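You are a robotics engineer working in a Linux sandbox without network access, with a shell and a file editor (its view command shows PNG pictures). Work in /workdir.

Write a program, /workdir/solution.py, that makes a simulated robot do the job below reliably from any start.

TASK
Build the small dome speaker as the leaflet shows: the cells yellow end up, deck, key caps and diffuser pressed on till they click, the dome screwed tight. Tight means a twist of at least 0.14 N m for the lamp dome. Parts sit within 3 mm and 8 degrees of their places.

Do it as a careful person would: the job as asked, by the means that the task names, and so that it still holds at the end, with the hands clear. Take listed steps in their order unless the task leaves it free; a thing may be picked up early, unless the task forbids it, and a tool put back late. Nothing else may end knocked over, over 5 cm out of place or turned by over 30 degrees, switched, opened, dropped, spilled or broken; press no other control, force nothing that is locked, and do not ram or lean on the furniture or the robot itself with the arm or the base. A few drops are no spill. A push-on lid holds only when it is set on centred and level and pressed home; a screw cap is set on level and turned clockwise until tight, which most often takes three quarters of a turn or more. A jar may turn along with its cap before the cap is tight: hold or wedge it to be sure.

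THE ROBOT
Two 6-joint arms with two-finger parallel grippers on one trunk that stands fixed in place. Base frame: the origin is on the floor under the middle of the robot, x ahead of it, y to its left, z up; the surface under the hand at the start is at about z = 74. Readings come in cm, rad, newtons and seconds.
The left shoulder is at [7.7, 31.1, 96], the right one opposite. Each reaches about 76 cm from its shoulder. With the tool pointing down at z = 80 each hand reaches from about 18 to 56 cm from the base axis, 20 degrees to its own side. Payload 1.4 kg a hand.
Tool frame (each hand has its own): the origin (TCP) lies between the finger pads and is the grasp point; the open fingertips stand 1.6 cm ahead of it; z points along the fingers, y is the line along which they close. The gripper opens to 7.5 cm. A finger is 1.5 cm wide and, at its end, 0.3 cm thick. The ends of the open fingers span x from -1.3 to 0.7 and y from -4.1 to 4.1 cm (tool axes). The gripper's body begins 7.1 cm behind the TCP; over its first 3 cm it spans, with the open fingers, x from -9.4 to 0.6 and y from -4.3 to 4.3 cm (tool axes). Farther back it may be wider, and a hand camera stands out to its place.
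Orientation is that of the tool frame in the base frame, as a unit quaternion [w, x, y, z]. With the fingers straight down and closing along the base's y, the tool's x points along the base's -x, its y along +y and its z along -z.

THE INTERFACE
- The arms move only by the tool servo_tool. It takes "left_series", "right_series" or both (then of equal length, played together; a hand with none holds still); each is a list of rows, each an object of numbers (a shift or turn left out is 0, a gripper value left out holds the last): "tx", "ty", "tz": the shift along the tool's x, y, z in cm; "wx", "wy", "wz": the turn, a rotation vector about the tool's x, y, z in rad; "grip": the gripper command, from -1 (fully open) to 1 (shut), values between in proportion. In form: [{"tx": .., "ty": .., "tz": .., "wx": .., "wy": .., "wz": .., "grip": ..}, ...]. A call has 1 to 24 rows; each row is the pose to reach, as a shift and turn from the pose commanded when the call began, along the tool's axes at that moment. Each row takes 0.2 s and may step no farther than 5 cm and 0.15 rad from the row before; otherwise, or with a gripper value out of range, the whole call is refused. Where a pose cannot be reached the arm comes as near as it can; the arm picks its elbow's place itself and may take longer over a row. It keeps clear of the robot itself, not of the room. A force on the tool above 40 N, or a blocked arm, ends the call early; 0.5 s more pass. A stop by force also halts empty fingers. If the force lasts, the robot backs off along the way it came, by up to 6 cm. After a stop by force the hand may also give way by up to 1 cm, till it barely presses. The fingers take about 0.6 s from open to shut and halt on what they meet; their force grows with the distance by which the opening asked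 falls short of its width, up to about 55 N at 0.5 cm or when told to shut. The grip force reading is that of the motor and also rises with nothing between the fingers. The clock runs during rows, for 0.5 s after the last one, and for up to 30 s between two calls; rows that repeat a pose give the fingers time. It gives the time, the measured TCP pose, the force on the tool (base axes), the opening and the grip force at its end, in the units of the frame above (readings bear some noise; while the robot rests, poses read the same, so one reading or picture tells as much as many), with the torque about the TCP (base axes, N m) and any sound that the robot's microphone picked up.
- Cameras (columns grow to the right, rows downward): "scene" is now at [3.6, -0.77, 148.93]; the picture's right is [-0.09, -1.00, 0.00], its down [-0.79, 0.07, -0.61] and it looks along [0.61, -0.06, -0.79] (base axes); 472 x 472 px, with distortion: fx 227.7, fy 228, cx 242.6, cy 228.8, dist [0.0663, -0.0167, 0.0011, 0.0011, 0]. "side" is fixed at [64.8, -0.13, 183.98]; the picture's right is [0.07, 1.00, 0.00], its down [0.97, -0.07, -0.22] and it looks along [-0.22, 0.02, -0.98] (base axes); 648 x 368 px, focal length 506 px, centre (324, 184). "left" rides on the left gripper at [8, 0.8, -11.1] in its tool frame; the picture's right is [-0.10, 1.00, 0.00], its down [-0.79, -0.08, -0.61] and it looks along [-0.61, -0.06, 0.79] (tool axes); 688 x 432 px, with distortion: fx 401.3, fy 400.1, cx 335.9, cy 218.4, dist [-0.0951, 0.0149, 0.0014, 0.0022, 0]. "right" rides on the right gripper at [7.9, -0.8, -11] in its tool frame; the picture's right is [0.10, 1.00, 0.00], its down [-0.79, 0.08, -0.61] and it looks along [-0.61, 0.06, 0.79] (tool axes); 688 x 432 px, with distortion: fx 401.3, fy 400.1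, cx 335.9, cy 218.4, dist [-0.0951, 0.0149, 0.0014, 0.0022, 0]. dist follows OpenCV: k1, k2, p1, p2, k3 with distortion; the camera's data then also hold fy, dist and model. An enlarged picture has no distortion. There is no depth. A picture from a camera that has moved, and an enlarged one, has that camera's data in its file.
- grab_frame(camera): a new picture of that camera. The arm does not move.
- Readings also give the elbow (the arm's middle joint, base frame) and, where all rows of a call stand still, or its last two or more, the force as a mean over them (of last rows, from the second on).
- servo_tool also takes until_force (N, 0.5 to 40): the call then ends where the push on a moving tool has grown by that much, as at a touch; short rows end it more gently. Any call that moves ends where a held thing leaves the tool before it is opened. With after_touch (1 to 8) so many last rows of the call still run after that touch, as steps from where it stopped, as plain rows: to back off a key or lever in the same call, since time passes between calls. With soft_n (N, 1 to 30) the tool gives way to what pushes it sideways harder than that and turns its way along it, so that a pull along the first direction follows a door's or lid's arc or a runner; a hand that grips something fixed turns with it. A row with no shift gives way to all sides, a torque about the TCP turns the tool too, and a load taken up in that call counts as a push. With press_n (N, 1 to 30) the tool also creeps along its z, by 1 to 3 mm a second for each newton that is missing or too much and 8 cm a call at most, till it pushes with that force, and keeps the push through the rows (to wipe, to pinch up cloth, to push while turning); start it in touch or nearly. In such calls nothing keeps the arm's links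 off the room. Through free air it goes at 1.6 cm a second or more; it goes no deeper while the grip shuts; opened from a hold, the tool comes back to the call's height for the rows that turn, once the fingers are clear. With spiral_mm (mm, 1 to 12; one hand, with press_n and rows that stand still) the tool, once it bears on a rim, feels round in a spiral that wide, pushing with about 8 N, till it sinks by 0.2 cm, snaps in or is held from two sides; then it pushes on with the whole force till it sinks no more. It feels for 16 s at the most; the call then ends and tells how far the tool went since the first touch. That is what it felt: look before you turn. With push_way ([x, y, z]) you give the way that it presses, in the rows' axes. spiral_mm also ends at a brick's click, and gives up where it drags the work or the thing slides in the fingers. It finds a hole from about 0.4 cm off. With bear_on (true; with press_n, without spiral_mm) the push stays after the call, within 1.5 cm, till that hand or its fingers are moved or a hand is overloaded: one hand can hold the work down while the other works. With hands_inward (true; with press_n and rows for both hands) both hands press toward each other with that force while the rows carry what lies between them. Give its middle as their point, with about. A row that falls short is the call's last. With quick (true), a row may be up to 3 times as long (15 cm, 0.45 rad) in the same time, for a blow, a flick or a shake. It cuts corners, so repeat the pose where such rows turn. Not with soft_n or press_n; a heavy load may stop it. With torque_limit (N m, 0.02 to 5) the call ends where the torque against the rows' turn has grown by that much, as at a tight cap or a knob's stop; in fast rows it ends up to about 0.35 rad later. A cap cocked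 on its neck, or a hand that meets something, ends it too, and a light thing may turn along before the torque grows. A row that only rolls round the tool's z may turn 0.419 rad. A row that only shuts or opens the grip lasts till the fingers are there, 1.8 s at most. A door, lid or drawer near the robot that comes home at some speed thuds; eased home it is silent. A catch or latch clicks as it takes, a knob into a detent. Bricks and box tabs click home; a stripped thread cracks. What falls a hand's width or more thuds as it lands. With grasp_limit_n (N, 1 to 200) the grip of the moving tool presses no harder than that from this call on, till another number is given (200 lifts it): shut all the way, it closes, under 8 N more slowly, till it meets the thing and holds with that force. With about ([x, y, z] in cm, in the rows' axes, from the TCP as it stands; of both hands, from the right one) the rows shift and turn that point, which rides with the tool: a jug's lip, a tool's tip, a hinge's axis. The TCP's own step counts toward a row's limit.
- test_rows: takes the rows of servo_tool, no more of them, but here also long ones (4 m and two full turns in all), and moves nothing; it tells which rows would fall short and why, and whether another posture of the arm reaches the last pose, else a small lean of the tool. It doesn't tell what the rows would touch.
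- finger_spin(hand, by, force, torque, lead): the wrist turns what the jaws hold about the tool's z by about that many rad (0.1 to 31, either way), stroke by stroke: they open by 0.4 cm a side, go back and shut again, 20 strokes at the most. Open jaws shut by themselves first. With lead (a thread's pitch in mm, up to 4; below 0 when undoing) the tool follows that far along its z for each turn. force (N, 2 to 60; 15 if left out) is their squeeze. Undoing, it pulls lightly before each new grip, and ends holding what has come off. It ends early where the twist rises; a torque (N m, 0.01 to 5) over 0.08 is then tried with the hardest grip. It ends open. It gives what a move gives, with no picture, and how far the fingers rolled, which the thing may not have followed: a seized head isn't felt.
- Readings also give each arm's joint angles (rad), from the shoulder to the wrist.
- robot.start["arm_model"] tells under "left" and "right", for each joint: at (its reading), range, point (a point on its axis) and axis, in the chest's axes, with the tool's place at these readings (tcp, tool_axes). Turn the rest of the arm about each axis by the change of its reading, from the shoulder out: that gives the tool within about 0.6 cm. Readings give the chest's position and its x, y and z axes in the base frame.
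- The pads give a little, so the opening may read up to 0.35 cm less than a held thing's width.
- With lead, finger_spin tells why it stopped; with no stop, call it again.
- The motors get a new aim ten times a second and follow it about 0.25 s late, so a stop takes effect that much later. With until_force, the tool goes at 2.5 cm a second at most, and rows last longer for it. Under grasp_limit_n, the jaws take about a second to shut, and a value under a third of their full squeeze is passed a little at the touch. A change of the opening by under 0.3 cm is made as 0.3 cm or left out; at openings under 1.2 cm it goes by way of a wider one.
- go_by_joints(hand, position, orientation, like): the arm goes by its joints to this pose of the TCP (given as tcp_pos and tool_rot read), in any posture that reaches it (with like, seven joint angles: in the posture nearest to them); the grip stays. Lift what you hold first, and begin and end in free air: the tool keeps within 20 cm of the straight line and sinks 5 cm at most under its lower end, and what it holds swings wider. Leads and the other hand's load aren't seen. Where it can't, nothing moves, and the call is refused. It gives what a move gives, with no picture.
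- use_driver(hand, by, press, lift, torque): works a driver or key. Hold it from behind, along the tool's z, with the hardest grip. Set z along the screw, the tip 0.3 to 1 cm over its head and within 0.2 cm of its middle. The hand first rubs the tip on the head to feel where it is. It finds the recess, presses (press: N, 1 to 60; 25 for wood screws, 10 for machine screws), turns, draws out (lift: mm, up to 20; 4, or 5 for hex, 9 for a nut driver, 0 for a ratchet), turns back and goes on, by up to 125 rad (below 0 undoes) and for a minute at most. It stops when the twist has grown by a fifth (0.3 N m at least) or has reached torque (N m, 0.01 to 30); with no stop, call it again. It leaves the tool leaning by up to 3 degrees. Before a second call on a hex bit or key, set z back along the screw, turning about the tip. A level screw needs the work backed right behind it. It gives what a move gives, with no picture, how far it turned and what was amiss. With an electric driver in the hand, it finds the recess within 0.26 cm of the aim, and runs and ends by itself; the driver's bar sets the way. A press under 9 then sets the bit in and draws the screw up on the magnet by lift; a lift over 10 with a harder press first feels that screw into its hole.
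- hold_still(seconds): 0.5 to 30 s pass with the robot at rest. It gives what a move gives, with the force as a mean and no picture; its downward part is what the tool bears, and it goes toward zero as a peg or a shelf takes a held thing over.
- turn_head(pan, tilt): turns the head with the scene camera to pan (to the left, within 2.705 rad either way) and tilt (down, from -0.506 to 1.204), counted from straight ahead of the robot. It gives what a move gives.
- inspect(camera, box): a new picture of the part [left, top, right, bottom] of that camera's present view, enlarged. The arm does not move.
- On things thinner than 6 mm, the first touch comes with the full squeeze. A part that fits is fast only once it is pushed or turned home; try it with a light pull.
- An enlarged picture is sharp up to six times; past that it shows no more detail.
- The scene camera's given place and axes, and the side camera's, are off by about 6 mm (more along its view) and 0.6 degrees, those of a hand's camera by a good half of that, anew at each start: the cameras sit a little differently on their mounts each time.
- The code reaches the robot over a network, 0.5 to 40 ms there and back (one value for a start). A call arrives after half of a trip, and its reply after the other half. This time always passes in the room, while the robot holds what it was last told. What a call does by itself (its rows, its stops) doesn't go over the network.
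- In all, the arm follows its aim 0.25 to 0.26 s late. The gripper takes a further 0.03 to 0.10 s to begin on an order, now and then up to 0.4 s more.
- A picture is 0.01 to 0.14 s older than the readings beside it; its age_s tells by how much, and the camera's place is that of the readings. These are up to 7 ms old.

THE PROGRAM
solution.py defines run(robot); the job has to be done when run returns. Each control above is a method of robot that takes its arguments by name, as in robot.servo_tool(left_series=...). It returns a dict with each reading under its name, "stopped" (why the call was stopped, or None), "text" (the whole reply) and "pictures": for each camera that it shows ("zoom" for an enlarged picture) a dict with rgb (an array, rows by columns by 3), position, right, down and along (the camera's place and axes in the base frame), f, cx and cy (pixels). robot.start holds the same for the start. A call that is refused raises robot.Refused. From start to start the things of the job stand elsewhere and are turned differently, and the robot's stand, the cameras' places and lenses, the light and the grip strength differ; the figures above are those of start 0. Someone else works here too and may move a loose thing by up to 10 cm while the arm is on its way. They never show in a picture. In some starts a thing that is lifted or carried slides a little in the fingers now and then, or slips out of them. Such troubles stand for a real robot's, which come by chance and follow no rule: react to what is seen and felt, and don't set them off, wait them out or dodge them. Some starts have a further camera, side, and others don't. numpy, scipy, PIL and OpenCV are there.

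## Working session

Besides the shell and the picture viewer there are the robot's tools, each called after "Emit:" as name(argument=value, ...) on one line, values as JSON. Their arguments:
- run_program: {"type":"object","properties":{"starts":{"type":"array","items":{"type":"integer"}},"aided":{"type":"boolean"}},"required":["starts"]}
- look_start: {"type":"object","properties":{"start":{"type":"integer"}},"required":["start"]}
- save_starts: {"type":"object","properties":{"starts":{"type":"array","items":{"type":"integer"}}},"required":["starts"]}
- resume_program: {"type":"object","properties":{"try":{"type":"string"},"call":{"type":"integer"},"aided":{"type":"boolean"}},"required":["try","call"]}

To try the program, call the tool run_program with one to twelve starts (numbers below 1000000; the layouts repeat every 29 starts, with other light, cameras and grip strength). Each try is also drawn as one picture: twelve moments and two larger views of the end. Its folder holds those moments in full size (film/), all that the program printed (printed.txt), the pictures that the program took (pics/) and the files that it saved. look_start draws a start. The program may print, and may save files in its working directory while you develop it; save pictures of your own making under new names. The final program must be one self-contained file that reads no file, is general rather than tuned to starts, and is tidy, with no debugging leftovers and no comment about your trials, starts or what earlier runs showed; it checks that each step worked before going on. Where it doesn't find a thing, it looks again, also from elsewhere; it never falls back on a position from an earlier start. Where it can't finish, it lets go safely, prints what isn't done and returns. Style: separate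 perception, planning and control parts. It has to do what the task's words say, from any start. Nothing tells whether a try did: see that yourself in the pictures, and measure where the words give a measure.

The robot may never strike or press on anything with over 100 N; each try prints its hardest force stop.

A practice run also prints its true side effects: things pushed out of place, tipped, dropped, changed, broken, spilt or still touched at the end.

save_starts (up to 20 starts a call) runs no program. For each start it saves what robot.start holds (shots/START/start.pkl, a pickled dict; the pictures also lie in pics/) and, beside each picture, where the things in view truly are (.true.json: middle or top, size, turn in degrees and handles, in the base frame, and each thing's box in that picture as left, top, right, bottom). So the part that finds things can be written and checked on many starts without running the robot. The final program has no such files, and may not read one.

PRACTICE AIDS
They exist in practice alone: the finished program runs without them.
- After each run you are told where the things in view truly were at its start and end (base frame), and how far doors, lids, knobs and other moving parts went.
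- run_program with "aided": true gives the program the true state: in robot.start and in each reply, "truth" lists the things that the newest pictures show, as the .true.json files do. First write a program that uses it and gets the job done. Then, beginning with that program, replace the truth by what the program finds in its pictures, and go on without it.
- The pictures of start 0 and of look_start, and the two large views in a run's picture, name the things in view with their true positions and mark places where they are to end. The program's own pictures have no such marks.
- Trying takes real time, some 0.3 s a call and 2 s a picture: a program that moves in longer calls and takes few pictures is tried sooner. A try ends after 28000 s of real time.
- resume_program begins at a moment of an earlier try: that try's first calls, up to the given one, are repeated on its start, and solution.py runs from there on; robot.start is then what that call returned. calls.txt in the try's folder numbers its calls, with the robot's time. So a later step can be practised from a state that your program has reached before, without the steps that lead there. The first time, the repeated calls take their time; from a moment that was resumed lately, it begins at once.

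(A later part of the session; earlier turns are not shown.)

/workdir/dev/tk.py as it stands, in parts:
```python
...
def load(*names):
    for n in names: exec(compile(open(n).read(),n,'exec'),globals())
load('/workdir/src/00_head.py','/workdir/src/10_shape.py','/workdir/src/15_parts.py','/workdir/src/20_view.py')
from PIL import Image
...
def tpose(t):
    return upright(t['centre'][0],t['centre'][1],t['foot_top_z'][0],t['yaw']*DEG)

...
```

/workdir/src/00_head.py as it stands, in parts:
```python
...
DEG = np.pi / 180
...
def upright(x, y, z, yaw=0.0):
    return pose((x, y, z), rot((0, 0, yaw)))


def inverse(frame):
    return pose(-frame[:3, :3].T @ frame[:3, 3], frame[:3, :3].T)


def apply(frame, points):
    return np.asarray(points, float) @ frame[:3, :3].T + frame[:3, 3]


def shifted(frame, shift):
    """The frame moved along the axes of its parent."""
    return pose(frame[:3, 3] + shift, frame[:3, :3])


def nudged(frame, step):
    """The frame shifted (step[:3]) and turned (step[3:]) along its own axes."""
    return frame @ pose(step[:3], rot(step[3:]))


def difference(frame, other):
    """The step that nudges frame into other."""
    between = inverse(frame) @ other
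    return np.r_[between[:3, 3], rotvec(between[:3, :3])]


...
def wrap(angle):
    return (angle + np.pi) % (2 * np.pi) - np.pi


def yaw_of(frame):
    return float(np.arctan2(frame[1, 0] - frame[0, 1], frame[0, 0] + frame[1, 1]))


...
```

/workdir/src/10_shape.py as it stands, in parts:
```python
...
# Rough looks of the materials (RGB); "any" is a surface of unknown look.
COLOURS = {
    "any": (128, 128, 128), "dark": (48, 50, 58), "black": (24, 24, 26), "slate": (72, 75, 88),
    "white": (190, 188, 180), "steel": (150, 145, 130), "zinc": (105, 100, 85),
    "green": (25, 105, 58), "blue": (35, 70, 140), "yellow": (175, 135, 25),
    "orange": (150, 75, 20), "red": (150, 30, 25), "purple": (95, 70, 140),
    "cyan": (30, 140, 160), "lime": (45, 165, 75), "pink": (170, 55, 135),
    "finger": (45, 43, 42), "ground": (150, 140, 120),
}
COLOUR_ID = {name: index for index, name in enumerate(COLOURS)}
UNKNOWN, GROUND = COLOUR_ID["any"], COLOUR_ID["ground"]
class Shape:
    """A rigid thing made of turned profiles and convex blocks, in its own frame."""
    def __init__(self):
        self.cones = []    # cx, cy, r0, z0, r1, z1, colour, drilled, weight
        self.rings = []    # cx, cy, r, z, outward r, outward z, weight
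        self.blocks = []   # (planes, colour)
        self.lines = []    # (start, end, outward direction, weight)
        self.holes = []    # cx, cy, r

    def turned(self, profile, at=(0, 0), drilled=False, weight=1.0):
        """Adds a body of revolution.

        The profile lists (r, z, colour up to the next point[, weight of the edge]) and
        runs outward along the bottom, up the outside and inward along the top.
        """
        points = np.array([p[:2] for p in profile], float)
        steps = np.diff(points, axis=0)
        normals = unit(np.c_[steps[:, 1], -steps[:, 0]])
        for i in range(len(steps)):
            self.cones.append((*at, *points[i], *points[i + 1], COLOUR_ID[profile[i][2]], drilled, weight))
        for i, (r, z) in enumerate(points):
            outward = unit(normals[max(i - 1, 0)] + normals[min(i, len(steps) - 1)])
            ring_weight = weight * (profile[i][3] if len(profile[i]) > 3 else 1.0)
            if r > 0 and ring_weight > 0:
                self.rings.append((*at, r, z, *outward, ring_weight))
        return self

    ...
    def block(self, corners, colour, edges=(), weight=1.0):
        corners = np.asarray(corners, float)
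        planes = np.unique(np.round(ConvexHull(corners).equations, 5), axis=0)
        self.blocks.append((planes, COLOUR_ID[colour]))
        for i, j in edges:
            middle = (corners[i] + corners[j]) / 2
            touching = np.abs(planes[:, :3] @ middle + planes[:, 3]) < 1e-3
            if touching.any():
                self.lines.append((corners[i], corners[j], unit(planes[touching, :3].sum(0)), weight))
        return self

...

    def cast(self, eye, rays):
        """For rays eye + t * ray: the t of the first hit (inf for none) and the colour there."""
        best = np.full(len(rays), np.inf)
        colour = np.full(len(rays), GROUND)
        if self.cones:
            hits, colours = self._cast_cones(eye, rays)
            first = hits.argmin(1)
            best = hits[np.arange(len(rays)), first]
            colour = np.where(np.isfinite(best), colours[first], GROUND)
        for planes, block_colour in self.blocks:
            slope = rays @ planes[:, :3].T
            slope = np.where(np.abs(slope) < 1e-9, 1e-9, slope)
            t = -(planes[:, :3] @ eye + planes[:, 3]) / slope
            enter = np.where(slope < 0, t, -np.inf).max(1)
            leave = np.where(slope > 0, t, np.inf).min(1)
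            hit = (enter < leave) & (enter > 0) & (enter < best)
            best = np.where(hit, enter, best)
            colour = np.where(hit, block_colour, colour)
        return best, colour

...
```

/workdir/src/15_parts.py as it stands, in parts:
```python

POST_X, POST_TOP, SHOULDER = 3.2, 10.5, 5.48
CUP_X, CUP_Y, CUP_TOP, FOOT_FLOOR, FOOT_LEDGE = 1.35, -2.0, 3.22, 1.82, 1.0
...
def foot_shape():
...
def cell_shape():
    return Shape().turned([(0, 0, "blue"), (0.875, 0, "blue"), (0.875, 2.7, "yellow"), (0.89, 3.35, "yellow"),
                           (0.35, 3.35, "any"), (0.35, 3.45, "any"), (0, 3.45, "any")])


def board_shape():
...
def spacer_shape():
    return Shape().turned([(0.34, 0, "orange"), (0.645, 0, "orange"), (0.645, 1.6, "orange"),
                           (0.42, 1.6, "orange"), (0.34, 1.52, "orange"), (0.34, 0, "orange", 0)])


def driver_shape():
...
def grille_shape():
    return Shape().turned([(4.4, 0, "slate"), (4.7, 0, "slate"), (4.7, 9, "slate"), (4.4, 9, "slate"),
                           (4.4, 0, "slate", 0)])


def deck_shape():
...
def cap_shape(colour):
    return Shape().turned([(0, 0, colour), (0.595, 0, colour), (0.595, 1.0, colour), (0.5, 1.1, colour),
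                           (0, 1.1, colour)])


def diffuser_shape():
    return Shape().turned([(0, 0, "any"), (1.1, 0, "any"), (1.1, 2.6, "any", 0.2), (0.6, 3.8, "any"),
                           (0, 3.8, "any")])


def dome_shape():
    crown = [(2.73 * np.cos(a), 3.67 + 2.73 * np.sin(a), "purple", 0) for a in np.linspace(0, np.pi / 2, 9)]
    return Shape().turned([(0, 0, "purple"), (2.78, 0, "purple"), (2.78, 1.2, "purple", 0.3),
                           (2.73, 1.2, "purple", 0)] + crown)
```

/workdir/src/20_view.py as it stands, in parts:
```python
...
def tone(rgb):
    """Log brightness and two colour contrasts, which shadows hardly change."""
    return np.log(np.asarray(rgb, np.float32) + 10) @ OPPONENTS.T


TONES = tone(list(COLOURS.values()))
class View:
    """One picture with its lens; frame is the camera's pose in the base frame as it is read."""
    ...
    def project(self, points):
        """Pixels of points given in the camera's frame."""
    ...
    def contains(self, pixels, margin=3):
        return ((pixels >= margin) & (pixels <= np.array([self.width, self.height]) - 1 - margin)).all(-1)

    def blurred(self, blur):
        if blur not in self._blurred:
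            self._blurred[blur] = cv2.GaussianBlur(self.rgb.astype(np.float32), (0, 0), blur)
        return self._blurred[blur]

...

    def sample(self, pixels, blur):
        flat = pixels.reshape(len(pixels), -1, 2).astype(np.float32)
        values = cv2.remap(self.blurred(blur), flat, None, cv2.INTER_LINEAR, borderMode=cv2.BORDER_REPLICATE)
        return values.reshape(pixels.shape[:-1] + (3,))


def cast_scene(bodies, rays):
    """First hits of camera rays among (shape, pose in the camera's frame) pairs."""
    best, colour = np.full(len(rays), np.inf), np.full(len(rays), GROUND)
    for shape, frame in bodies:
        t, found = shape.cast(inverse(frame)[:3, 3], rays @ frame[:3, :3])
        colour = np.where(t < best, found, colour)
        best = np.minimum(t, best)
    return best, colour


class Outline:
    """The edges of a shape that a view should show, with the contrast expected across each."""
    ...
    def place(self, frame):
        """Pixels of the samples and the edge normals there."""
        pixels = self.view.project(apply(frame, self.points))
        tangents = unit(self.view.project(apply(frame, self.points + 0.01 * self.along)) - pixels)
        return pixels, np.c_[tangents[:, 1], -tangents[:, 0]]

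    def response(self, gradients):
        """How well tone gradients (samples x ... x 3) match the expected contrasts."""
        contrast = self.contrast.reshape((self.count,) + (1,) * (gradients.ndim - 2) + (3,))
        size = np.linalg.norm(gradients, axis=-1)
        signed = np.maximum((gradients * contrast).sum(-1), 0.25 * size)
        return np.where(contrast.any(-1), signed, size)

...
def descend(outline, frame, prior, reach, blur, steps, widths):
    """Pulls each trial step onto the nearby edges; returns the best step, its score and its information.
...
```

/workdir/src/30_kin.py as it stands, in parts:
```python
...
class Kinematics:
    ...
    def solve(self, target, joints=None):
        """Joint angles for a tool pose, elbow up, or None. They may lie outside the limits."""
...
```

View /tmp/a.png

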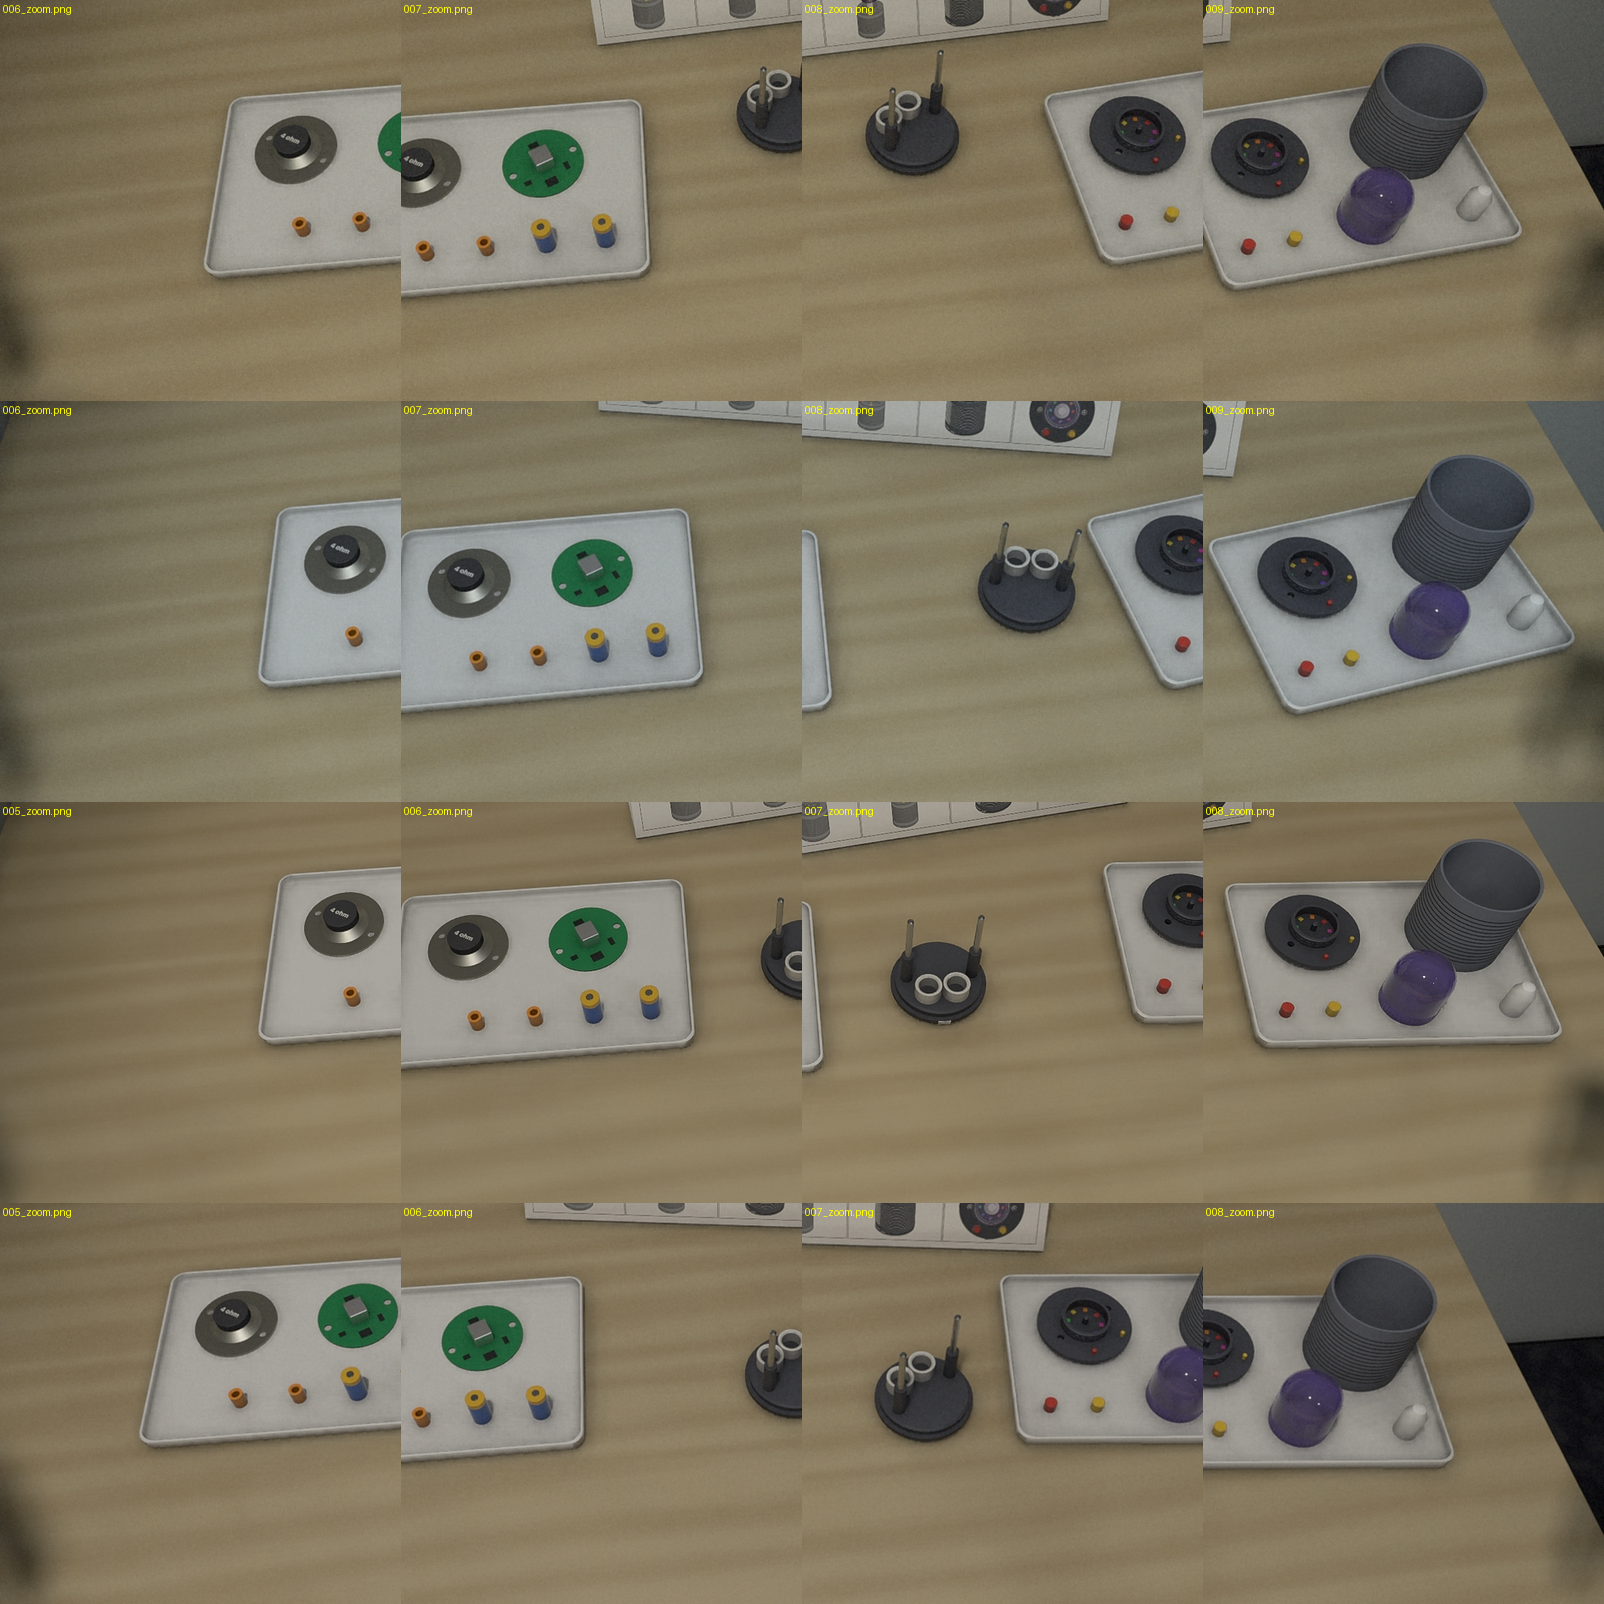

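```bash
cd /workdir; cat > src/22_fit.py <<'E'


class Match:
    """A shape laid onto a picture: its pose in the camera's frame and how well it agrees."""

    def __init__(self, view, shape, frame, spread, others=()):
        """Looks for the shape near frame; spread is the covariance of that guess along its own axes."""
        self.view, self.shape, self.others = view, shape, others
        self.frame, self.score, self.samples, self.information = frame, 0.0, 0.0, np.zeros((6, 6))
        certainty, random = np.linalg.inv(spread), np.random.default_rng(0)
        outline = Outline(view, shape, frame, others)
        if outline.count < 12:
            return
        slopes = outline.slopes(frame)
        doubt = 3 * np.sqrt(np.percentile(((slopes @ spread) * slopes).sum(1), 90))
        if doubt > 24:
            self._slide(spread)
        for reach, blur, trials, widths in ((24, 1.5, 150, (5, 4, 3, 3, 2, 2, 1.5, 1.5)),
                                            (10, 1.2, 60, (3, 2, 2, 1.5, 1.2, 1.2)), (4, 1.0, 1, (1.5, 1, 1, 1))):
            if reach > max(10, 2.4 * doubt):
                continue
            if self.frame is not frame:
                outline = Outline(view, shape, self.frame, others)
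            if outline.count < 12:
                return
            slopes = outline.slopes(self.frame)
            scatter = np.linalg.inv(slopes.T @ slopes * 6 / (outline.count * (0.45 * reach) ** 2) + certainty)
            steps = random.normal(size=(trials, 6)) @ np.linalg.cholesky(scatter).T
            steps[0] = 0
            prior = difference(self.frame, frame), certainty
            step, score, self.information = descend(outline, self.frame, prior, reach, blur, steps, widths)
            self.frame = nudged(self.frame, step)
        self.samples = outline.weights.sum()
        self.score = score / self.samples

    def _slide(self, spread):
        """Moves the shape across the picture to where its edges and colours agree best."""
        middle = np.array([0, 0, self.shape.height / 2])
        here = self.view.project(apply(self.frame, middle))
        slopes = np.array([self.view.project(apply(nudged(self.frame, 1e-4 * step), middle)) - here
                           for step in np.eye(6)]).T / 1e-4
        scatter = slopes @ spread @ slopes.T + 9 * np.eye(2)
        shifts, scores = slide_scores(self.view, self.shape, self.frame, self.others,
                                      min(3.5 * np.sqrt(np.diag(scatter).max()), 260))
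        scores -= 0.005 * ((shifts @ np.linalg.inv(scatter)) * shifts).sum(1)
        self.frame = nudged(self.frame, spread @ slopes.T @ np.linalg.solve(scatter, shifts[scores.argmax()]))

    def colour_score(self):
        pixels, colours = surface_samples(self.view, self.shape, self.frame, self.others)
        return float(colour_agreement(self.view.tones(pixels, 1.0), colours).mean()) if len(pixels) else 1.0


def surface_samples(view, shape, frame, others, count=40):
    """Pixels that should show the shape, with the colour of each."""
    corners = view.project(apply(frame, shape.corners()))
    grid = np.meshgrid(*np.linspace(corners.min(0), corners.max(0), 18).T)
    pixels = np.stack(grid, -1).reshape(-1, 2)
    pixels = pixels[view.contains(pixels)]
    rays = view.rays(pixels)
    depth, colours = cast_scene([(shape, frame)], rays)
    keep = np.flatnonzero((depth < cast_scene(others, rays)[0]) & (colours != UNKNOWN))
    keep = np.random.default_rng(0).permutation(keep)[:count]
    return pixels[keep], colours[keep]


def colour_agreement(tones, colours):
    """From 0 to 1, for tones (samples x ... x 3) against one colour for each sample."""
    expected = TONES[colours].reshape((len(colours),) + (1,) * (tones.ndim - 2) + (3,))
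    vivid = np.linalg.norm(expected[..., 1:], axis=-1)
    hue = expected[..., 1:] / (vivid[..., None] + 1e-6)
    miss = tones - expected
    fading = (miss[..., 1:] * hue).sum(-1)
    turning = miss[..., 1] * hue[..., 1] - miss[..., 2] * hue[..., 0]
    return np.exp(-0.5 * ((miss[..., 0] / 0.7) ** 2 + (fading / (0.17 + 0.27 * vivid)) ** 2
                          + (turning / (0.17 + 0.08 * vivid)) ** 2))


def slide_scores(view, shape, frame, others, reach):
    """Shifts of the shape's image by up to reach pixels, and how well the picture agrees with each."""
    size = view.focal[0] * shape.radius / max(frame[2, 3], 5.0)
    blur = float(np.clip(np.round(size / 16), 2, 4))
    line = np.arange(-np.ceil(reach / blur), np.ceil(reach / blur) + 1) * blur
    shifts = np.stack(np.meshgrid(line, line), -1).reshape(-1, 2).astype(np.float32)
    scores = np.zeros(len(shifts))
    outline = Outline(view, shape, frame, others, spacing=float(np.clip(size / 4, 4, 24)))
    if outline.count:
        pixels, normals = outline.place(frame)
        ahead, behind = (view.tones((pixels + s * blur * normals)[:, None] + shifts, blur) for s in (1, -1))
        strength = outline.response(ahead - behind)
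        scores += outline.weights @ (strength / (strength + 0.25)) / outline.weights.sum()
    pixels, colours = surface_samples(view, shape, frame, others)
    if len(pixels):
        scores += 0.5 * colour_agreement(view.tones(pixels[:, None] + shifts, blur), colours).mean(0)
    return shifts, scores
E
python3 - <<'E'
s=open('src/20_view.py').read()
a=s.index('    def sample(self'); b=s.index('def cast_scene')
s=s[:a]+'''    def sample(self, pixels, blur):
        return self._read(self.blurred(blur), pixels)

    def tones(self, pixels, blur):
        if ("tones", blur) not in self._blurred:
            self._blurred["tones", blur] = tone(self.blurred(blur))
        return self._read(self._blurred["tones", blur], pixels)

    @staticmethod
    def _read(image, pixels):
        flat = pixels.reshape(len(pixels), -1, 2).astype(np.float32)
        values = cv2.remap(image, flat, None, cv2.INTER_LINEAR, borderMode=cv2.BORDER_REPLICATE)
        return values.reshape(pixels.shape[:-1] + (3,))


'''+s[b:]
open('src/20_view.py','w').write(s)
s=open('src/10_shape.py').read()
s=s.replace('''        self.holes = []    # cx, cy, r
''','''        self.holes = []    # cx, cy, r
        self.radius = self.height = 0.0
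''')
s=s.replace('''        steps = np.diff(points, axis=0)
''','''        self.radius = max(self.radius, np.hypot(*at) + points[:, 0].max())
        self.height = max(self.height, points[:, 1].max())
        steps = np.diff(points, axis=0)
''')
s=s.replace('''        planes = np.unique(''','''        self.radius = max(self.radius, np.hypot(*corners[:, :2].T).max())
        self.height = max(self.height, corners[:, 2].max())
        planes = np.unique(''')
s=s.replace('''    def cast(self, eye, rays):''','''    def corners(self):
        """Points on the rims of a cylinder around the shape."""
        angles = np.arange(12) * np.pi / 6
        return np.array([(self.radius * np.cos(a), self.radius * np.sin(a), z)
                         for a in angles for z in (0, self.height)])

    def cast(self, eye, rays):''')
open('src/10_shape.py','w').write(s)
s=open('dev/tk.py').read()
s=s.replace("'/workdir/src/20_view.py')","'/workdir/src/20_view.py','/workdir/src/22_fit.py')")
s+='''
SH={'speaker foot':foot_shape(),'battery cell':cell_shape(),'circuit board':board_shape(),'spacer sleeve':spacer_shape(),'speaker driver':driver_shape(),'grille sleeve':grille_shape(),'lamp deck':deck_shape(),'power key cap':cap_shape('red'),'light key cap':cap_shape('yellow'),'light diffuser':diffuser_shape(),'lamp dome':dome_shape()}
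'''
open('dev/tk.py','w').write(s)
E
cat > dev/col.py <<'E'
from tk import *
import collections,time
C=collections.defaultdict(list); S=collections.defaultdict(list); t0=time.time()
for f in sorted(glob.glob('../runs/010_*/log.pkl')):
    out,st=pickle.load(open(f,'rb')); vs=[View(t) for t in out['tiles']]
    for t in out['truth']:
        if t['name'] not in SH: continue
        T=tpose(t); v=min(vs,key=lambda v:np.abs(v.project(apply(inverse(v.frame),t['centre']))-236).max())
        m=Match(v,SH[t['name']],inverse(v.frame)@T,np.diag(np.array([1,1,.5,.01,.01,.05])**2))
        S[t['name']].append((m.score,m.colour_score(),m.samples))
        px,c=surface_samples(v,m.shape,m.frame,(),200)
        for k in set(c): C[t['name'],list(COLOURS)[k]].append(np.median(v.sample(px[c==k],1.0),0))
print(time.time()-t0)
for k,v in S.items(): print(k,np.min(v,0),np.mean(v,0))
for k,v in C.items():
    if len(v)>4: print(k,np.median(v,0).round(),COLOURS[k[1]],tone(np.median(v,0))-TONES[COLOUR_ID[k[1]]],tone(v).std(0))
E
cd dev; python3 col.py
```

```text
4.622854232788086
speaker foot [  0.606   0.419 215.6  ] [  0.638   0.649 225.862]
battery cell [ 0.673  0.231 39.9  ] [ 0.698  0.335 40.144]
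circuit board [  0.813   0.508 104.4  ] [  0.819   0.644 105.25 ]
spacer sleeve [ 0.704  0.337 24.7  ] [ 0.748  0.456 24.883]
speaker driver [ 0.678  0.535 68.7  ] [ 0.695  0.708 70.487]
grille sleeve [  0.723   0.358 106.4  ] [  0.742   0.602 112.862]
lamp deck [  0.65    0.442 187.2  ] [  0.678   0.685 191.438]
power key cap [ 0.727  0.346 22.1  ] [ 0.748  0.426 22.675]
light key cap [ 0.695  0.418 21.4  ] [ 0.727  0.484 22.533]
light diffuser [ 0.359  1.    16.02 ] [ 0.418  1.    16.335]
lamp dome [ 0.475  0.318 36.67 ] [ 0.548  0.411 37.795]
('speaker foot', 'dark') [35. 35. 36.] (48, 50, 58) [-0.311  0.038  0.117] [0.065 0.039 0.035]
('speaker foot', 'white') [94. 91. 88.] (190, 188, 180) [-0.664  0.013  0.   ] [0.17  0.044 0.049]
('speaker foot', 'steel') [72. 66. 50.] (150, 145, 130) [-0.748  0.059  0.155] [0.088 0.042 0.049]
('battery cell', 'blue') [40. 50. 72.] (35, 70, 140) [-0.264  0.528  0.518] [0.076 0.032 0.032]
('battery cell', 'yellow') [140. 109.  32.] (175, 135, 25) [-0.072 -0.018 -0.388] [0.063 0.04  0.043]
('circuit board', 'black') [18. 31. 21.] (24, 24, 26) [-0.062 -0.495  0.142] [0.07  0.165 0.049]
('circuit board', 'steel') [78. 78. 73.] (150, 145, 130) [-0.565 -0.04  -0.062] [0.076 0.047 0.039]
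('circuit board', 'green') [20. 74. 39.] (25, 105, 58) [-0.269  0.205  0.092] [0.07  0.036 0.036]
('spacer sleeve', 'orange') [95. 62. 31.] (150, 75, 20) [-0.093 -0.33  -0.597] [0.043 0.04  0.041]
('speaker driver', 'black') [31. 31. 30.] (24, 24, 26) [0.159 0.018 0.069] [0.074 0.043 0.039]
('speaker driver', 'zinc') [53. 51. 43.] (105, 100, 85) [-0.593 -0.015 -0.02 ] [0.079 0.041 0.039]
('grille sleeve', 'slate') [41. 42. 44.] (72, 75, 88) [-0.524  0.031  0.106] [0.078 0.044 0.038]
('lamp deck', 'dark') [34. 34. 36.] (48, 50, 58) [-0.325  0.03   0.091] [0.065 0.041 0.037]
('lamp deck', 'yellow') [75. 64. 30.] (175, 135, 25) [-0.442 -0.139 -0.85 ] [0.156 0.053 0.151]
('lamp deck', 'orange') [78. 50. 26.] (150, 75, 20) [-0.254 -0.319 -0.666] [0.165 0.057 0.128]
('lamp deck', 'red') [61. 24. 24.] (150, 30, 25) [-0.327 -0.868 -0.465] [0.108 0.072 0.037]
('lamp deck', 'pink') [63. 29. 50.] (170, 55, 135) [-0.764 -0.512  0.181] [0.147 0.11  0.062]
('light key cap', 'yellow') [128. 107.  34.] (175, 135, 25) [-0.096 -0.111 -0.475] [0.039 0.033 0.039]
('lamp dome', 'purple') [47. 40. 62.] (95, 70, 140) [-0.603 -0.183  0.194] [0.069 0.042 0.035]
```

```bash
cd /workdir; python3 - <<'E'
s=open('src/10_shape.py').read()
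a=s.index('COLOURS = {'); b=s.index('COLOUR_ID =')
s=s[:a]+'''COLOURS = {
    "any": (128, 128, 128), "dark": (42, 43, 47), "black": (25, 26, 26), "slate": (56, 58, 64),
    "white": (150, 148, 142), "steel": (110, 107, 95), "zinc": (75, 72, 61),
    "green": (22, 88, 47), "blue": (38, 58, 100), "yellow": (155, 120, 28),
    "orange": (120, 67, 25), "red": (125, 30, 25), "purple": (68, 54, 98),
    "cyan": (28, 105, 120), "lime": (40, 130, 60), "pink": (125, 45, 100),
    "finger": (45, 43, 42), "ground": (145, 135, 118),
}
'''+s[b:]
open('src/10_shape.py','w').write(s)
s=open('src/22_fit.py').read()
s=s.replace("(miss[..., 0] / 0.7) ** 2 + (fading / (0.17 + 0.27 * vivid)) ** 2","(miss[..., 0] / 0.8) ** 2 + (fading / (0.18 + 0.32 * vivid)) ** 2")
s+='''

def search_table(views, shape, rests, turns, others=(), keep=4):
    """Matches of a shape anywhere on the table, the best first, each with its pose in the base frame.

    views are (view, camera pose) pairs, rests the poses in which the shape may rest at the origin
    of the table top, and turns the number of headings that are worth telling apart.
    """
    seeds, main_colour = [], np.array([shape.main_colour()])
    for x, y in np.stack(np.meshgrid(np.arange(24, 72, 9.0), np.arange(-66, 56, 9.0)), -1).reshape(-1, 2):
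        def offside(entry):
            view, camera = entry
            pixel = view.project(apply(inverse(camera), (x, y, TABLE + shape.height / 2)))
            return np.abs(2 * pixel / (view.width, view.height) - 1).max()

        view, camera = min(views, key=offside)
        if offside((view, camera)) > 1.1:
            continue
        square = np.stack(np.meshgrid(*[np.linspace(-5.5, 5.5, 28)] * 2, [0.0]), -1).reshape(1, -1, 3)
        pixels = view.project(apply(inverse(camera), square + (x, y, TABLE + min(shape.height, 2) / 2)))
        if colour_agreement(view.tones(pixels, 1.0), main_colour).max() < 0.6:
            continue
        for rest in rests:
            place = shifted(rest, (x, y, TABLE))
            frame = inverse(camera) @ place
            shifts, scores = slide_scores(view, shape, frame, (), 5.2 * view.focal[0] / frame[2, 3])
            middle = apply(place, (0, 0, shape.height / 2))
            ray = camera[:3, :3] @ view.rays(view.project(apply(inverse(camera), middle)) + shifts[scores.argmax()])
            found = camera[:3, 3] + ray * (middle[2] - camera[2, 3]) / ray[2]
            seeds.append((scores.max(), shifted(place, found - middle), view, camera))
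    matches, visited = [], []
    for _, place, view, camera in sorted(seeds, key=lambda seed: -seed[0]):
        if len(visited) == keep:
            break
        if all(np.linalg.norm(place[:3, 3] - other[:3, 3]) > 0.7 or place[:3, 2] @ other[:3, 2] < 0.9
               for other in visited):
            visited.append(place)
            hiding = [(other, inverse(camera) @ other_place) for other, other_place in others]
            match = _best_turn(view, shape, inverse(camera) @ place, turns, hiding)
            matches.append((match, camera @ match.frame))
    return sorted(matches, key=lambda entry: -entry[0].merit())


def _best_turn(view, shape, frame, turns, others):
    spread = np.diag(np.array([0.3, 0.3, 0.3, 0.03, 0.03, 0.1]) ** 2)
    trials = [frame @ upright(0, 0, 0, 2 * np.pi * i / turns) for i in range(turns)]
    if turns > 1:
        trials.sort(key=lambda trial: -slide_scores(view, shape, trial, others, 4)[1].max())
    return max((Match(view, shape, trial, spread, others) for trial in trials[:5]), key=Match.merit)
'''
s=s.replace('''    def colour_score(self):''','''    def merit(self):
        return self.score + 0.5 * self.colour_score()

    def colour_score(self):''')
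s=s.replace("if len(pixels) else 1.0","if len(pixels) else 0.5")
open('src/22_fit.py','w').write(s)
s=open('src/10_shape.py').read()
s=s.replace('''    def corners(self):''','''    def main_colour(self):
        _, _, r0, z0, r1, z1, colours, _, _ = np.array(self.cones, float).T
        return int(np.bincount(colours.astype(int), (r0 + r1) * np.hypot(r1 - r0, z1 - z0))[1:].argmax()) + 1

    def corners(self):''')
open('src/10_shape.py','w').write(s)
s=open('src/15_parts.py').read()
s=s.replace('''[(0, 0, "any"), (1.1, 0, "any"), (1.1, 2.6, "any", 0.2), (0.6, 3.8, "any"),
                           (0, 3.8, "any")]''','''[(0, 0, "white"), (1.1, 0, "white"), (1.1, 2.6, "white", 0.2), (0.6, 3.8, "white"),
                           (0, 3.8, "white")]''')
s=s.replace("POST_X, POST_TOP","TABLE, TRAY_FLOOR, TRAY_RIM = 74.0, 0.4, 1.4\nPOST_X, POST_TOP",1)
open('src/15_parts.py','w').write(s)
E
cat > dev/find1.py <<'E'
from tk import *
import collections,time
KEY={'speaker foot','circuit board','speaker driver','lamp deck'}
R=collections.defaultdict(list)
for f in sorted(glob.glob('../runs/010_*/log.pkl'))[int(sys.argv[1])::2]:
    out,st=pickle.load(open(f,'rb')); vs=[View(t) for t in out['tiles']]; views=[(v,v.frame) for v in vs]; t0=time.time()
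    for name,sh in SH.items():
        ms=search_table(views,sh,[upright(0,0,0 if 'foot' in name else .4)],24 if name in KEY else 1)
        ts=[t for t in out['truth'] if t['name']==name]; row=[]
        for m,P in ms:
            d=[np.linalg.norm(P[:2,3]-t['centre'][:2]) for t in ts]; ok=len(d) and min(d)<2
            row.append('%s%.2f/%.2f'%('*' if ok else ' ',m.score,m.colour_score())+('(%.0f)'%(wrap(yaw_of(P)-ts[0]['yaw']*DEG)/DEG) if ok and name in KEY else ''))
        R[name].append(' '.join(row))
    print(time.time()-t0)
for k,v in R.items(): print('%-15s'%k,'  |  '.join(v))
E
cd dev; export OMP_NUM_THREADS=1 OPENBLAS_NUM_THREADS=1; python3 find1.py 0 > /tmp/o0 & python3 find1.py 1 > /tmp/o1; wait; cat /tmp/o0 /tmp/o1
```

```text
11.115164279937744
9.933231592178345
10.214559316635132
10.358542919158936
speaker foot     0.28/0.80  0.14/0.88  0.16/0.82  0.20/0.39  |   0.32/0.80  0.27/0.77  0.20/0.81  0.19/0.41  |  *0.62/0.86(0)  0.33/0.69  0.28/0.77  0.15/0.73  |  *0.67/0.83(-1)  0.29/0.77  0.17/0.87  0.17/0.86
battery cell    *0.71/0.62 *0.71/0.56  |  *0.72/0.60 *0.70/0.60  |  *0.70/0.66 *0.68/0.62  |  *0.72/0.64 *0.72/0.61
circuit board   *0.81/0.78(-0) *0.41/0.69(135)  |  *0.81/0.80(-0) *0.20/0.57(-71)  |  *0.81/0.77(0) *0.17/0.56(-72)  |  *0.79/0.79(-0) *0.46/0.69(99) *0.37/0.71(-58)
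spacer sleeve   *0.78/0.67 *0.75/0.71  0.34/0.13  |   0.82/0.72 *0.81/0.68  0.35/0.37  0.35/0.18  |  *0.75/0.59 *0.72/0.56  0.40/0.14  |  *0.77/0.68  0.36/0.39  0.31/0.37  0.37/0.10
speaker driver  *0.72/0.91(180)  0.27/0.65  0.25/0.63  0.26/0.59  |  *0.73/0.93(180)  0.27/0.62  0.27/0.56 *0.14/0.73(5)  |  *0.72/0.81(-0)  0.10/0.88  0.22/0.59  0.23/0.52  |  *0.74/0.91(179) *0.58/0.91(149)  0.22/0.76  0.28/0.62
grille sleeve   *0.74/0.85  0.19/0.62  0.19/0.59  0.12/0.55  |  *0.76/0.85 *0.74/0.85  0.22/0.52  0.14/0.55  |  *0.75/0.88  0.37/0.69  0.25/0.58  0.17/0.66  |  *0.65/0.86 *0.55/0.85  0.23/0.73  0.19/0.75
lamp deck       *0.67/0.86(1)  0.35/0.80  0.18/0.97  0.33/0.47  |  *0.70/0.89(0)  0.31/0.85  0.19/0.98  0.23/0.85  |  *0.65/0.84(0)  0.31/0.86 *0.21/0.75(30)  0.17/0.67  |  *0.66/0.83(-0)  0.21/0.99  0.32/0.71  0.28/0.71
power key cap   *0.79/0.58  0.74/0.03  0.38/0.19  0.19/0.07  |   0.80/0.60  0.37/0.25  0.34/0.11  |  *0.77/0.51  0.36/0.19  |  *0.79/0.59  0.28/0.13
light key cap   *0.75/0.67  0.47/0.73  0.47/0.70  0.75/0.04  |  *0.78/0.68  0.48/0.76  0.47/0.69  0.34/0.26  |  *0.72/0.58  0.47/0.72  0.48/0.64  0.34/0.17  |  *0.77/0.67  0.50/0.77  0.51/0.69  0.42/0.13
light diffuser  *0.46/0.91  0.23/0.95  0.28/0.41  0.20/0.57  |  *0.52/0.91  0.33/0.40  0.00/0.90  0.00/0.89  |   0.24/0.97  0.00/0.97  0.30/0.37  0.00/0.96  |   0.50/0.92  0.40/0.55  0.22/0.89  0.28/0.34
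lamp dome       *0.57/0.71  0.22/0.25  0.18/0.26  0.07/0.39  |  *0.61/0.76  0.31/0.73  0.38/0.27  |  *0.63/0.68 *0.55/0.68  0.40/0.36  0.19/0.27  |  *0.67/0.75 *0.32/0.71  0.16/0.67  0.23/0.27
10.379064321517944
10.66040825843811
11.29802417755127
10.815101861953735
speaker foot     0.26/0.60  0.20/0.56  0.13/0.67  0.20/0.21  |   0.27/0.85  0.25/0.80  0.17/0.83  0.18/0.38  |  *0.65/0.87(-0)  0.28/0.82  0.26/0.80  0.19/0.90  |  *0.66/0.79(-0)  0.30/0.79  0.18/0.89  0.14/0.42
battery cell    *0.70/0.55  0.24/0.10  |  *0.74/0.57  |  *0.70/0.68 *0.69/0.61  |  *0.71/0.69 *0.72/0.62
circuit board   *0.82/0.69(-0)  0.22/0.48 *0.16/0.45(66)  0.17/0.24  |  *0.81/0.74(-0) *0.77/0.80(-0)  0.12/0.40  |  *0.82/0.75(-0)  0.49/0.16  0.18/0.37  0.08/0.49  |  *0.82/0.79(-1) *0.43/0.79(98)
spacer sleeve    0.76/0.72  0.34/0.51  0.38/0.34  0.36/0.15  |  *0.73/0.75  0.73/0.69  0.35/0.40  0.35/0.13  |  *0.79/0.69 *0.78/0.59  0.35/0.36  0.36/0.34  |  *0.79/0.71 *0.80/0.68
speaker driver  *0.68/0.74(-1) *0.52/0.74(135)  0.28/0.61  0.28/0.54  |  *0.68/0.92(-0)  0.33/0.55  0.25/0.63  0.27/0.57  |  *0.73/0.91(180) *0.58/0.91(-12)  0.26/0.58  0.27/0.56  |  *0.75/0.91(-1)  0.30/0.60  0.26/0.64  0.29/0.55
grille sleeve   *0.73/0.58  0.21/0.52  0.20/0.44  0.20/0.43  |  *0.72/0.82  0.36/0.55  0.20/0.63  0.18/0.61  |  *0.75/0.90  0.37/0.65  0.30/0.59  0.20/0.67  |  *0.76/0.88 *0.75/0.88  0.44/0.58  0.18/0.57
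lamp deck       *0.67/0.64(0) *0.62/0.64(-0)  0.33/0.56  0.18/0.81  |  *0.66/0.86(0)  0.33/0.78  0.17/0.98  0.15/0.98  |  *0.72/0.84(-0)  0.26/0.96  0.35/0.79  0.20/0.80  |  *0.71/0.89(0)  0.29/0.93  0.34/0.82  0.24/0.75
power key cap    0.79/0.62  0.37/0.14  |   0.79/0.56  0.72/0.04  0.38/0.27  0.32/0.10  |   0.80/0.57  0.73/0.03  0.35/0.23  0.31/0.08  |  *0.80/0.65  0.48/0.10  0.35/0.23
light key cap    0.74/0.63  0.49/0.69  0.47/0.67  |   0.75/0.60  0.46/0.75  0.48/0.69  0.37/0.23  |  *0.76/0.62  0.50/0.72  0.46/0.75  0.32/0.25  |  *0.77/0.66  0.49/0.72  0.50/0.70  0.33/0.26
light diffuser   0.29/0.65  0.36/0.39  0.43/0.20  0.32/0.31  |   0.00/0.93  0.00/0.92  0.00/0.92  0.27/0.37  |   0.63/0.57  0.24/0.96  0.26/0.88  0.16/0.95  |   0.29/0.90  0.21/0.97  0.00/0.94  0.00/0.93
lamp dome       *0.55/0.61 *0.45/0.61  0.13/0.55  0.20/0.20  |  *0.51/0.77 *0.49/0.77  0.37/0.29  0.17/0.63  |  *0.56/0.75  0.29/0.73  0.39/0.29  |  *0.50/0.73  0.38/0.71  0.40/0.30  0.37/0.30
```

```bash
cd /workdir; python3 - <<'E'
s=open('src/22_fit.py').read()
old=s[s.index("        ahead, behind = (view.tones"):s.index("    pixels, colours = surface_samples(view, shape, frame, others)\n    if len(pixels):\n        scores +=")]
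new='''        across, along = (view.tones((pixels + blur * way)[:, None] + shifts, blur)
                         - view.tones((pixels - blur * way)[:, None] + shifts, blur)
                         for way in (normals, normals[:, ::-1] * (1, -1)))
        strength = np.maximum(outline.response(across) - np.linalg.norm(along, axis=-1), 0)
        half = np.where(outline.contrast.any(1), 0.2, 0.06)[:, None]
        scores += outline.weights @ (strength / (strength + half)) / outline.weights.sum()
'''
s=s.replace(old,new)
s=s.replace("others=(), keep=4)","others=(), keep=6)")
s=s.replace("shifts, scores = slide_scores(view, shape, frame, (), 5.2","shifts, scores = slide_scores(view, shape.core(), frame, (), 5.2")
open('src/22_fit.py','w').write(s)
s=open('src/10_shape.py').read()
s=s.replace('''    def main_colour(self):''','''    def core(self):
        """The turned bodies on the axis alone, which look the same at every heading."""
        core = Shape()
        core.cones, core.rings = ([row for row in rows if row[0] == row[1] == 0] for rows in (self.cones, self.rings))
        core.radius, core.height = self.radius, max(ring[3] for ring in core.rings)
        return core

    def main_colour(self):''')
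open('src/10_shape.py','w').write(s)
s=open('dev/find1.py').read()
s=s.replace("ts=[t for t in out['truth'] if t['name']==name]","ts=[t for t in out['truth']+st['truth'] if t['name']==name]").replace("for m,P in ms:","for m,P in ms[:3]:")
open('dev/find1.py','w').write(s)
E
cd dev; export OMP_NUM_THREADS=1 OPENBLAS_NUM_THREADS=1; python3 find1.py 0 > /tmp/o0 & python3 find1.py 1 > /tmp/o1; wait; cat /tmp/o0 /tmp/o1
```

```text
12.363610982894897
12.279464721679688
12.442401647567749
12.267338752746582
speaker foot    *0.62/0.81(-1)  0.26/0.81  0.24/0.82  |  *0.64/0.81(0) *0.63/0.82(0)  0.28/0.84  |  *0.62/0.86(0)  0.28/0.78  0.20/0.79  |  *0.68/0.84(-1) *0.67/0.84(-1)  0.29/0.73
battery cell    *0.71/0.62 *0.71/0.56  |  *0.72/0.60 *0.70/0.60  |  *0.70/0.66 *0.67/0.61  |  *0.73/0.61
circuit board   *0.82/0.79(-1) *0.40/0.70(135)  |  *0.81/0.80(-0) *0.20/0.57(-71) *0.14/0.56(-69)  |  *0.81/0.77(0) *0.39/0.77(-56)  0.42/0.19  |  *0.80/0.78(-0)  0.51/0.11
spacer sleeve   *0.78/0.67 *0.75/0.71  0.33/0.17  |   0.82/0.72 *0.81/0.68  0.35/0.37  |  *0.74/0.60 *0.72/0.56  0.29/0.10  |  *0.78/0.71 *0.78/0.68  0.36/0.39
speaker driver  *0.72/0.91(180)  0.61/0.07  0.27/0.65  |  *0.74/0.93(180)  0.34/0.58  0.26/0.66  |  *0.72/0.81(-0)  0.59/0.07  0.33/0.47  |  *0.75/0.91(-1) *0.58/0.91(149)  0.26/0.70
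grille sleeve   *0.74/0.85  0.24/0.57  0.19/0.62  |  *0.76/0.85 *0.74/0.85  0.39/0.54  |  *0.75/0.88 *0.44/0.89  0.41/0.71  |  *0.68/0.86 *0.55/0.85  0.23/0.73
lamp deck       *0.67/0.86(1) *0.61/0.87(1)  0.34/0.81  |  *0.70/0.89(0) *0.67/0.89(0)  0.33/0.85  |  *0.65/0.84(0)  0.28/0.82  0.19/0.84  |  *0.66/0.83(-0)  0.22/0.98  0.24/0.94
power key cap   *0.79/0.58  0.74/0.03  0.33/0.14  |   0.80/0.60  0.38/0.25  0.33/0.12  |  *0.76/0.50  0.37/0.19  |  *0.79/0.58  0.30/0.13
light key cap   *0.75/0.67  0.47/0.73  0.48/0.68  |  *0.78/0.68  0.48/0.76  0.47/0.69  |  *0.72/0.58  0.47/0.72  0.48/0.64  |  *0.77/0.67  0.50/0.69  0.41/0.13
light diffuser  *0.46/0.91  0.33/0.62  0.39/0.30  |  *0.52/0.91  0.21/0.88  0.19/0.89  |  *0.49/0.82  0.23/0.97  0.23/0.91  |   0.50/0.92  0.44/0.62  0.40/0.55
lamp dome       *0.57/0.71  0.25/0.27  0.05/0.55  |  *0.61/0.76 *0.27/0.72  0.38/0.27  |  *0.63/0.68 *0.55/0.68  0.40/0.36  |  *0.67/0.75 *0.31/0.70  0.18/0.66
11.762603998184204
12.600810050964355
12.912477731704712
13.021930694580078
speaker foot    *0.61/0.60(-0)  0.27/0.61  0.23/0.58  |  *0.59/0.84(-1)  0.25/0.83  0.25/0.80  |  *0.65/0.87(-0)  0.28/0.85  0.27/0.85  |  *0.67/0.79(-0) *0.64/0.81(-0)  0.28/0.86
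battery cell    *0.70/0.55  0.28/0.11  |  *0.74/0.57  |  *0.70/0.68 *0.69/0.61  |  *0.73/0.69 *0.72/0.62
circuit board   *0.82/0.70(-0)  0.21/0.43 *0.16/0.43(-113)  |  *0.81/0.77(-0) *0.77/0.80(-1)  0.14/0.48  |  *0.83/0.75(-0)  0.49/0.16  0.14/0.42  |  *0.83/0.79(-1)  0.16/0.59
spacer sleeve    0.76/0.72  0.36/0.45  0.38/0.34  |  *0.73/0.75  0.73/0.69  0.36/0.43  |  *0.79/0.69 *0.79/0.59  0.35/0.36  |  *0.79/0.71 *0.80/0.68
speaker driver  *0.74/0.74(180) *0.55/0.73(-13)  0.61/0.06  |  *0.63/0.91(-30)  0.34/0.64  0.57/0.02  |  *0.73/0.91(-0) *0.58/0.91(-12)  0.29/0.51  |  *0.75/0.91(-1)  0.34/0.53  0.31/0.56
grille sleeve   *0.73/0.58  0.20/0.56  0.24/0.41  |  *0.72/0.82 *0.52/0.83  0.36/0.55  |  *0.75/0.90  0.40/0.64  0.24/0.63  |  *0.76/0.88 *0.75/0.88 *0.65/0.88
lamp deck       *0.67/0.64(-0) *0.62/0.64(-0)  0.31/0.61  |  *0.66/0.86(0)  0.31/0.84  0.22/0.93  |  *0.72/0.84(-0) *0.70/0.84(-0)  0.35/0.79  |  *0.71/0.89(0)  0.29/0.96  0.35/0.79
power key cap    0.78/0.61  0.35/0.12  |   0.79/0.56  0.72/0.04  0.38/0.26  |   0.79/0.59  0.73/0.03  0.35/0.23  |  *0.80/0.65  0.46/0.09  0.35/0.26
light key cap    0.74/0.63  0.47/0.67  0.54/0.21  |   0.75/0.60  0.46/0.75  0.48/0.69  |  *0.76/0.62  0.50/0.72  0.50/0.70  |  *0.77/0.66  0.49/0.72  0.50/0.70
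light diffuser  *0.34/0.65  0.20/0.78  0.43/0.20  |  *0.38/0.88  0.27/0.88  0.46/0.28  |   0.61/0.56 *0.39/0.89  0.29/0.90  |  *0.43/0.91  0.39/0.65  0.43/0.31
lamp dome       *0.55/0.61 *0.45/0.61  0.13/0.55  |  *0.51/0.77 *0.50/0.77  0.41/0.29  |  *0.56/0.75  0.29/0.73  0.37/0.30  |  *0.51/0.73  0.38/0.71  0.41/0.30
```

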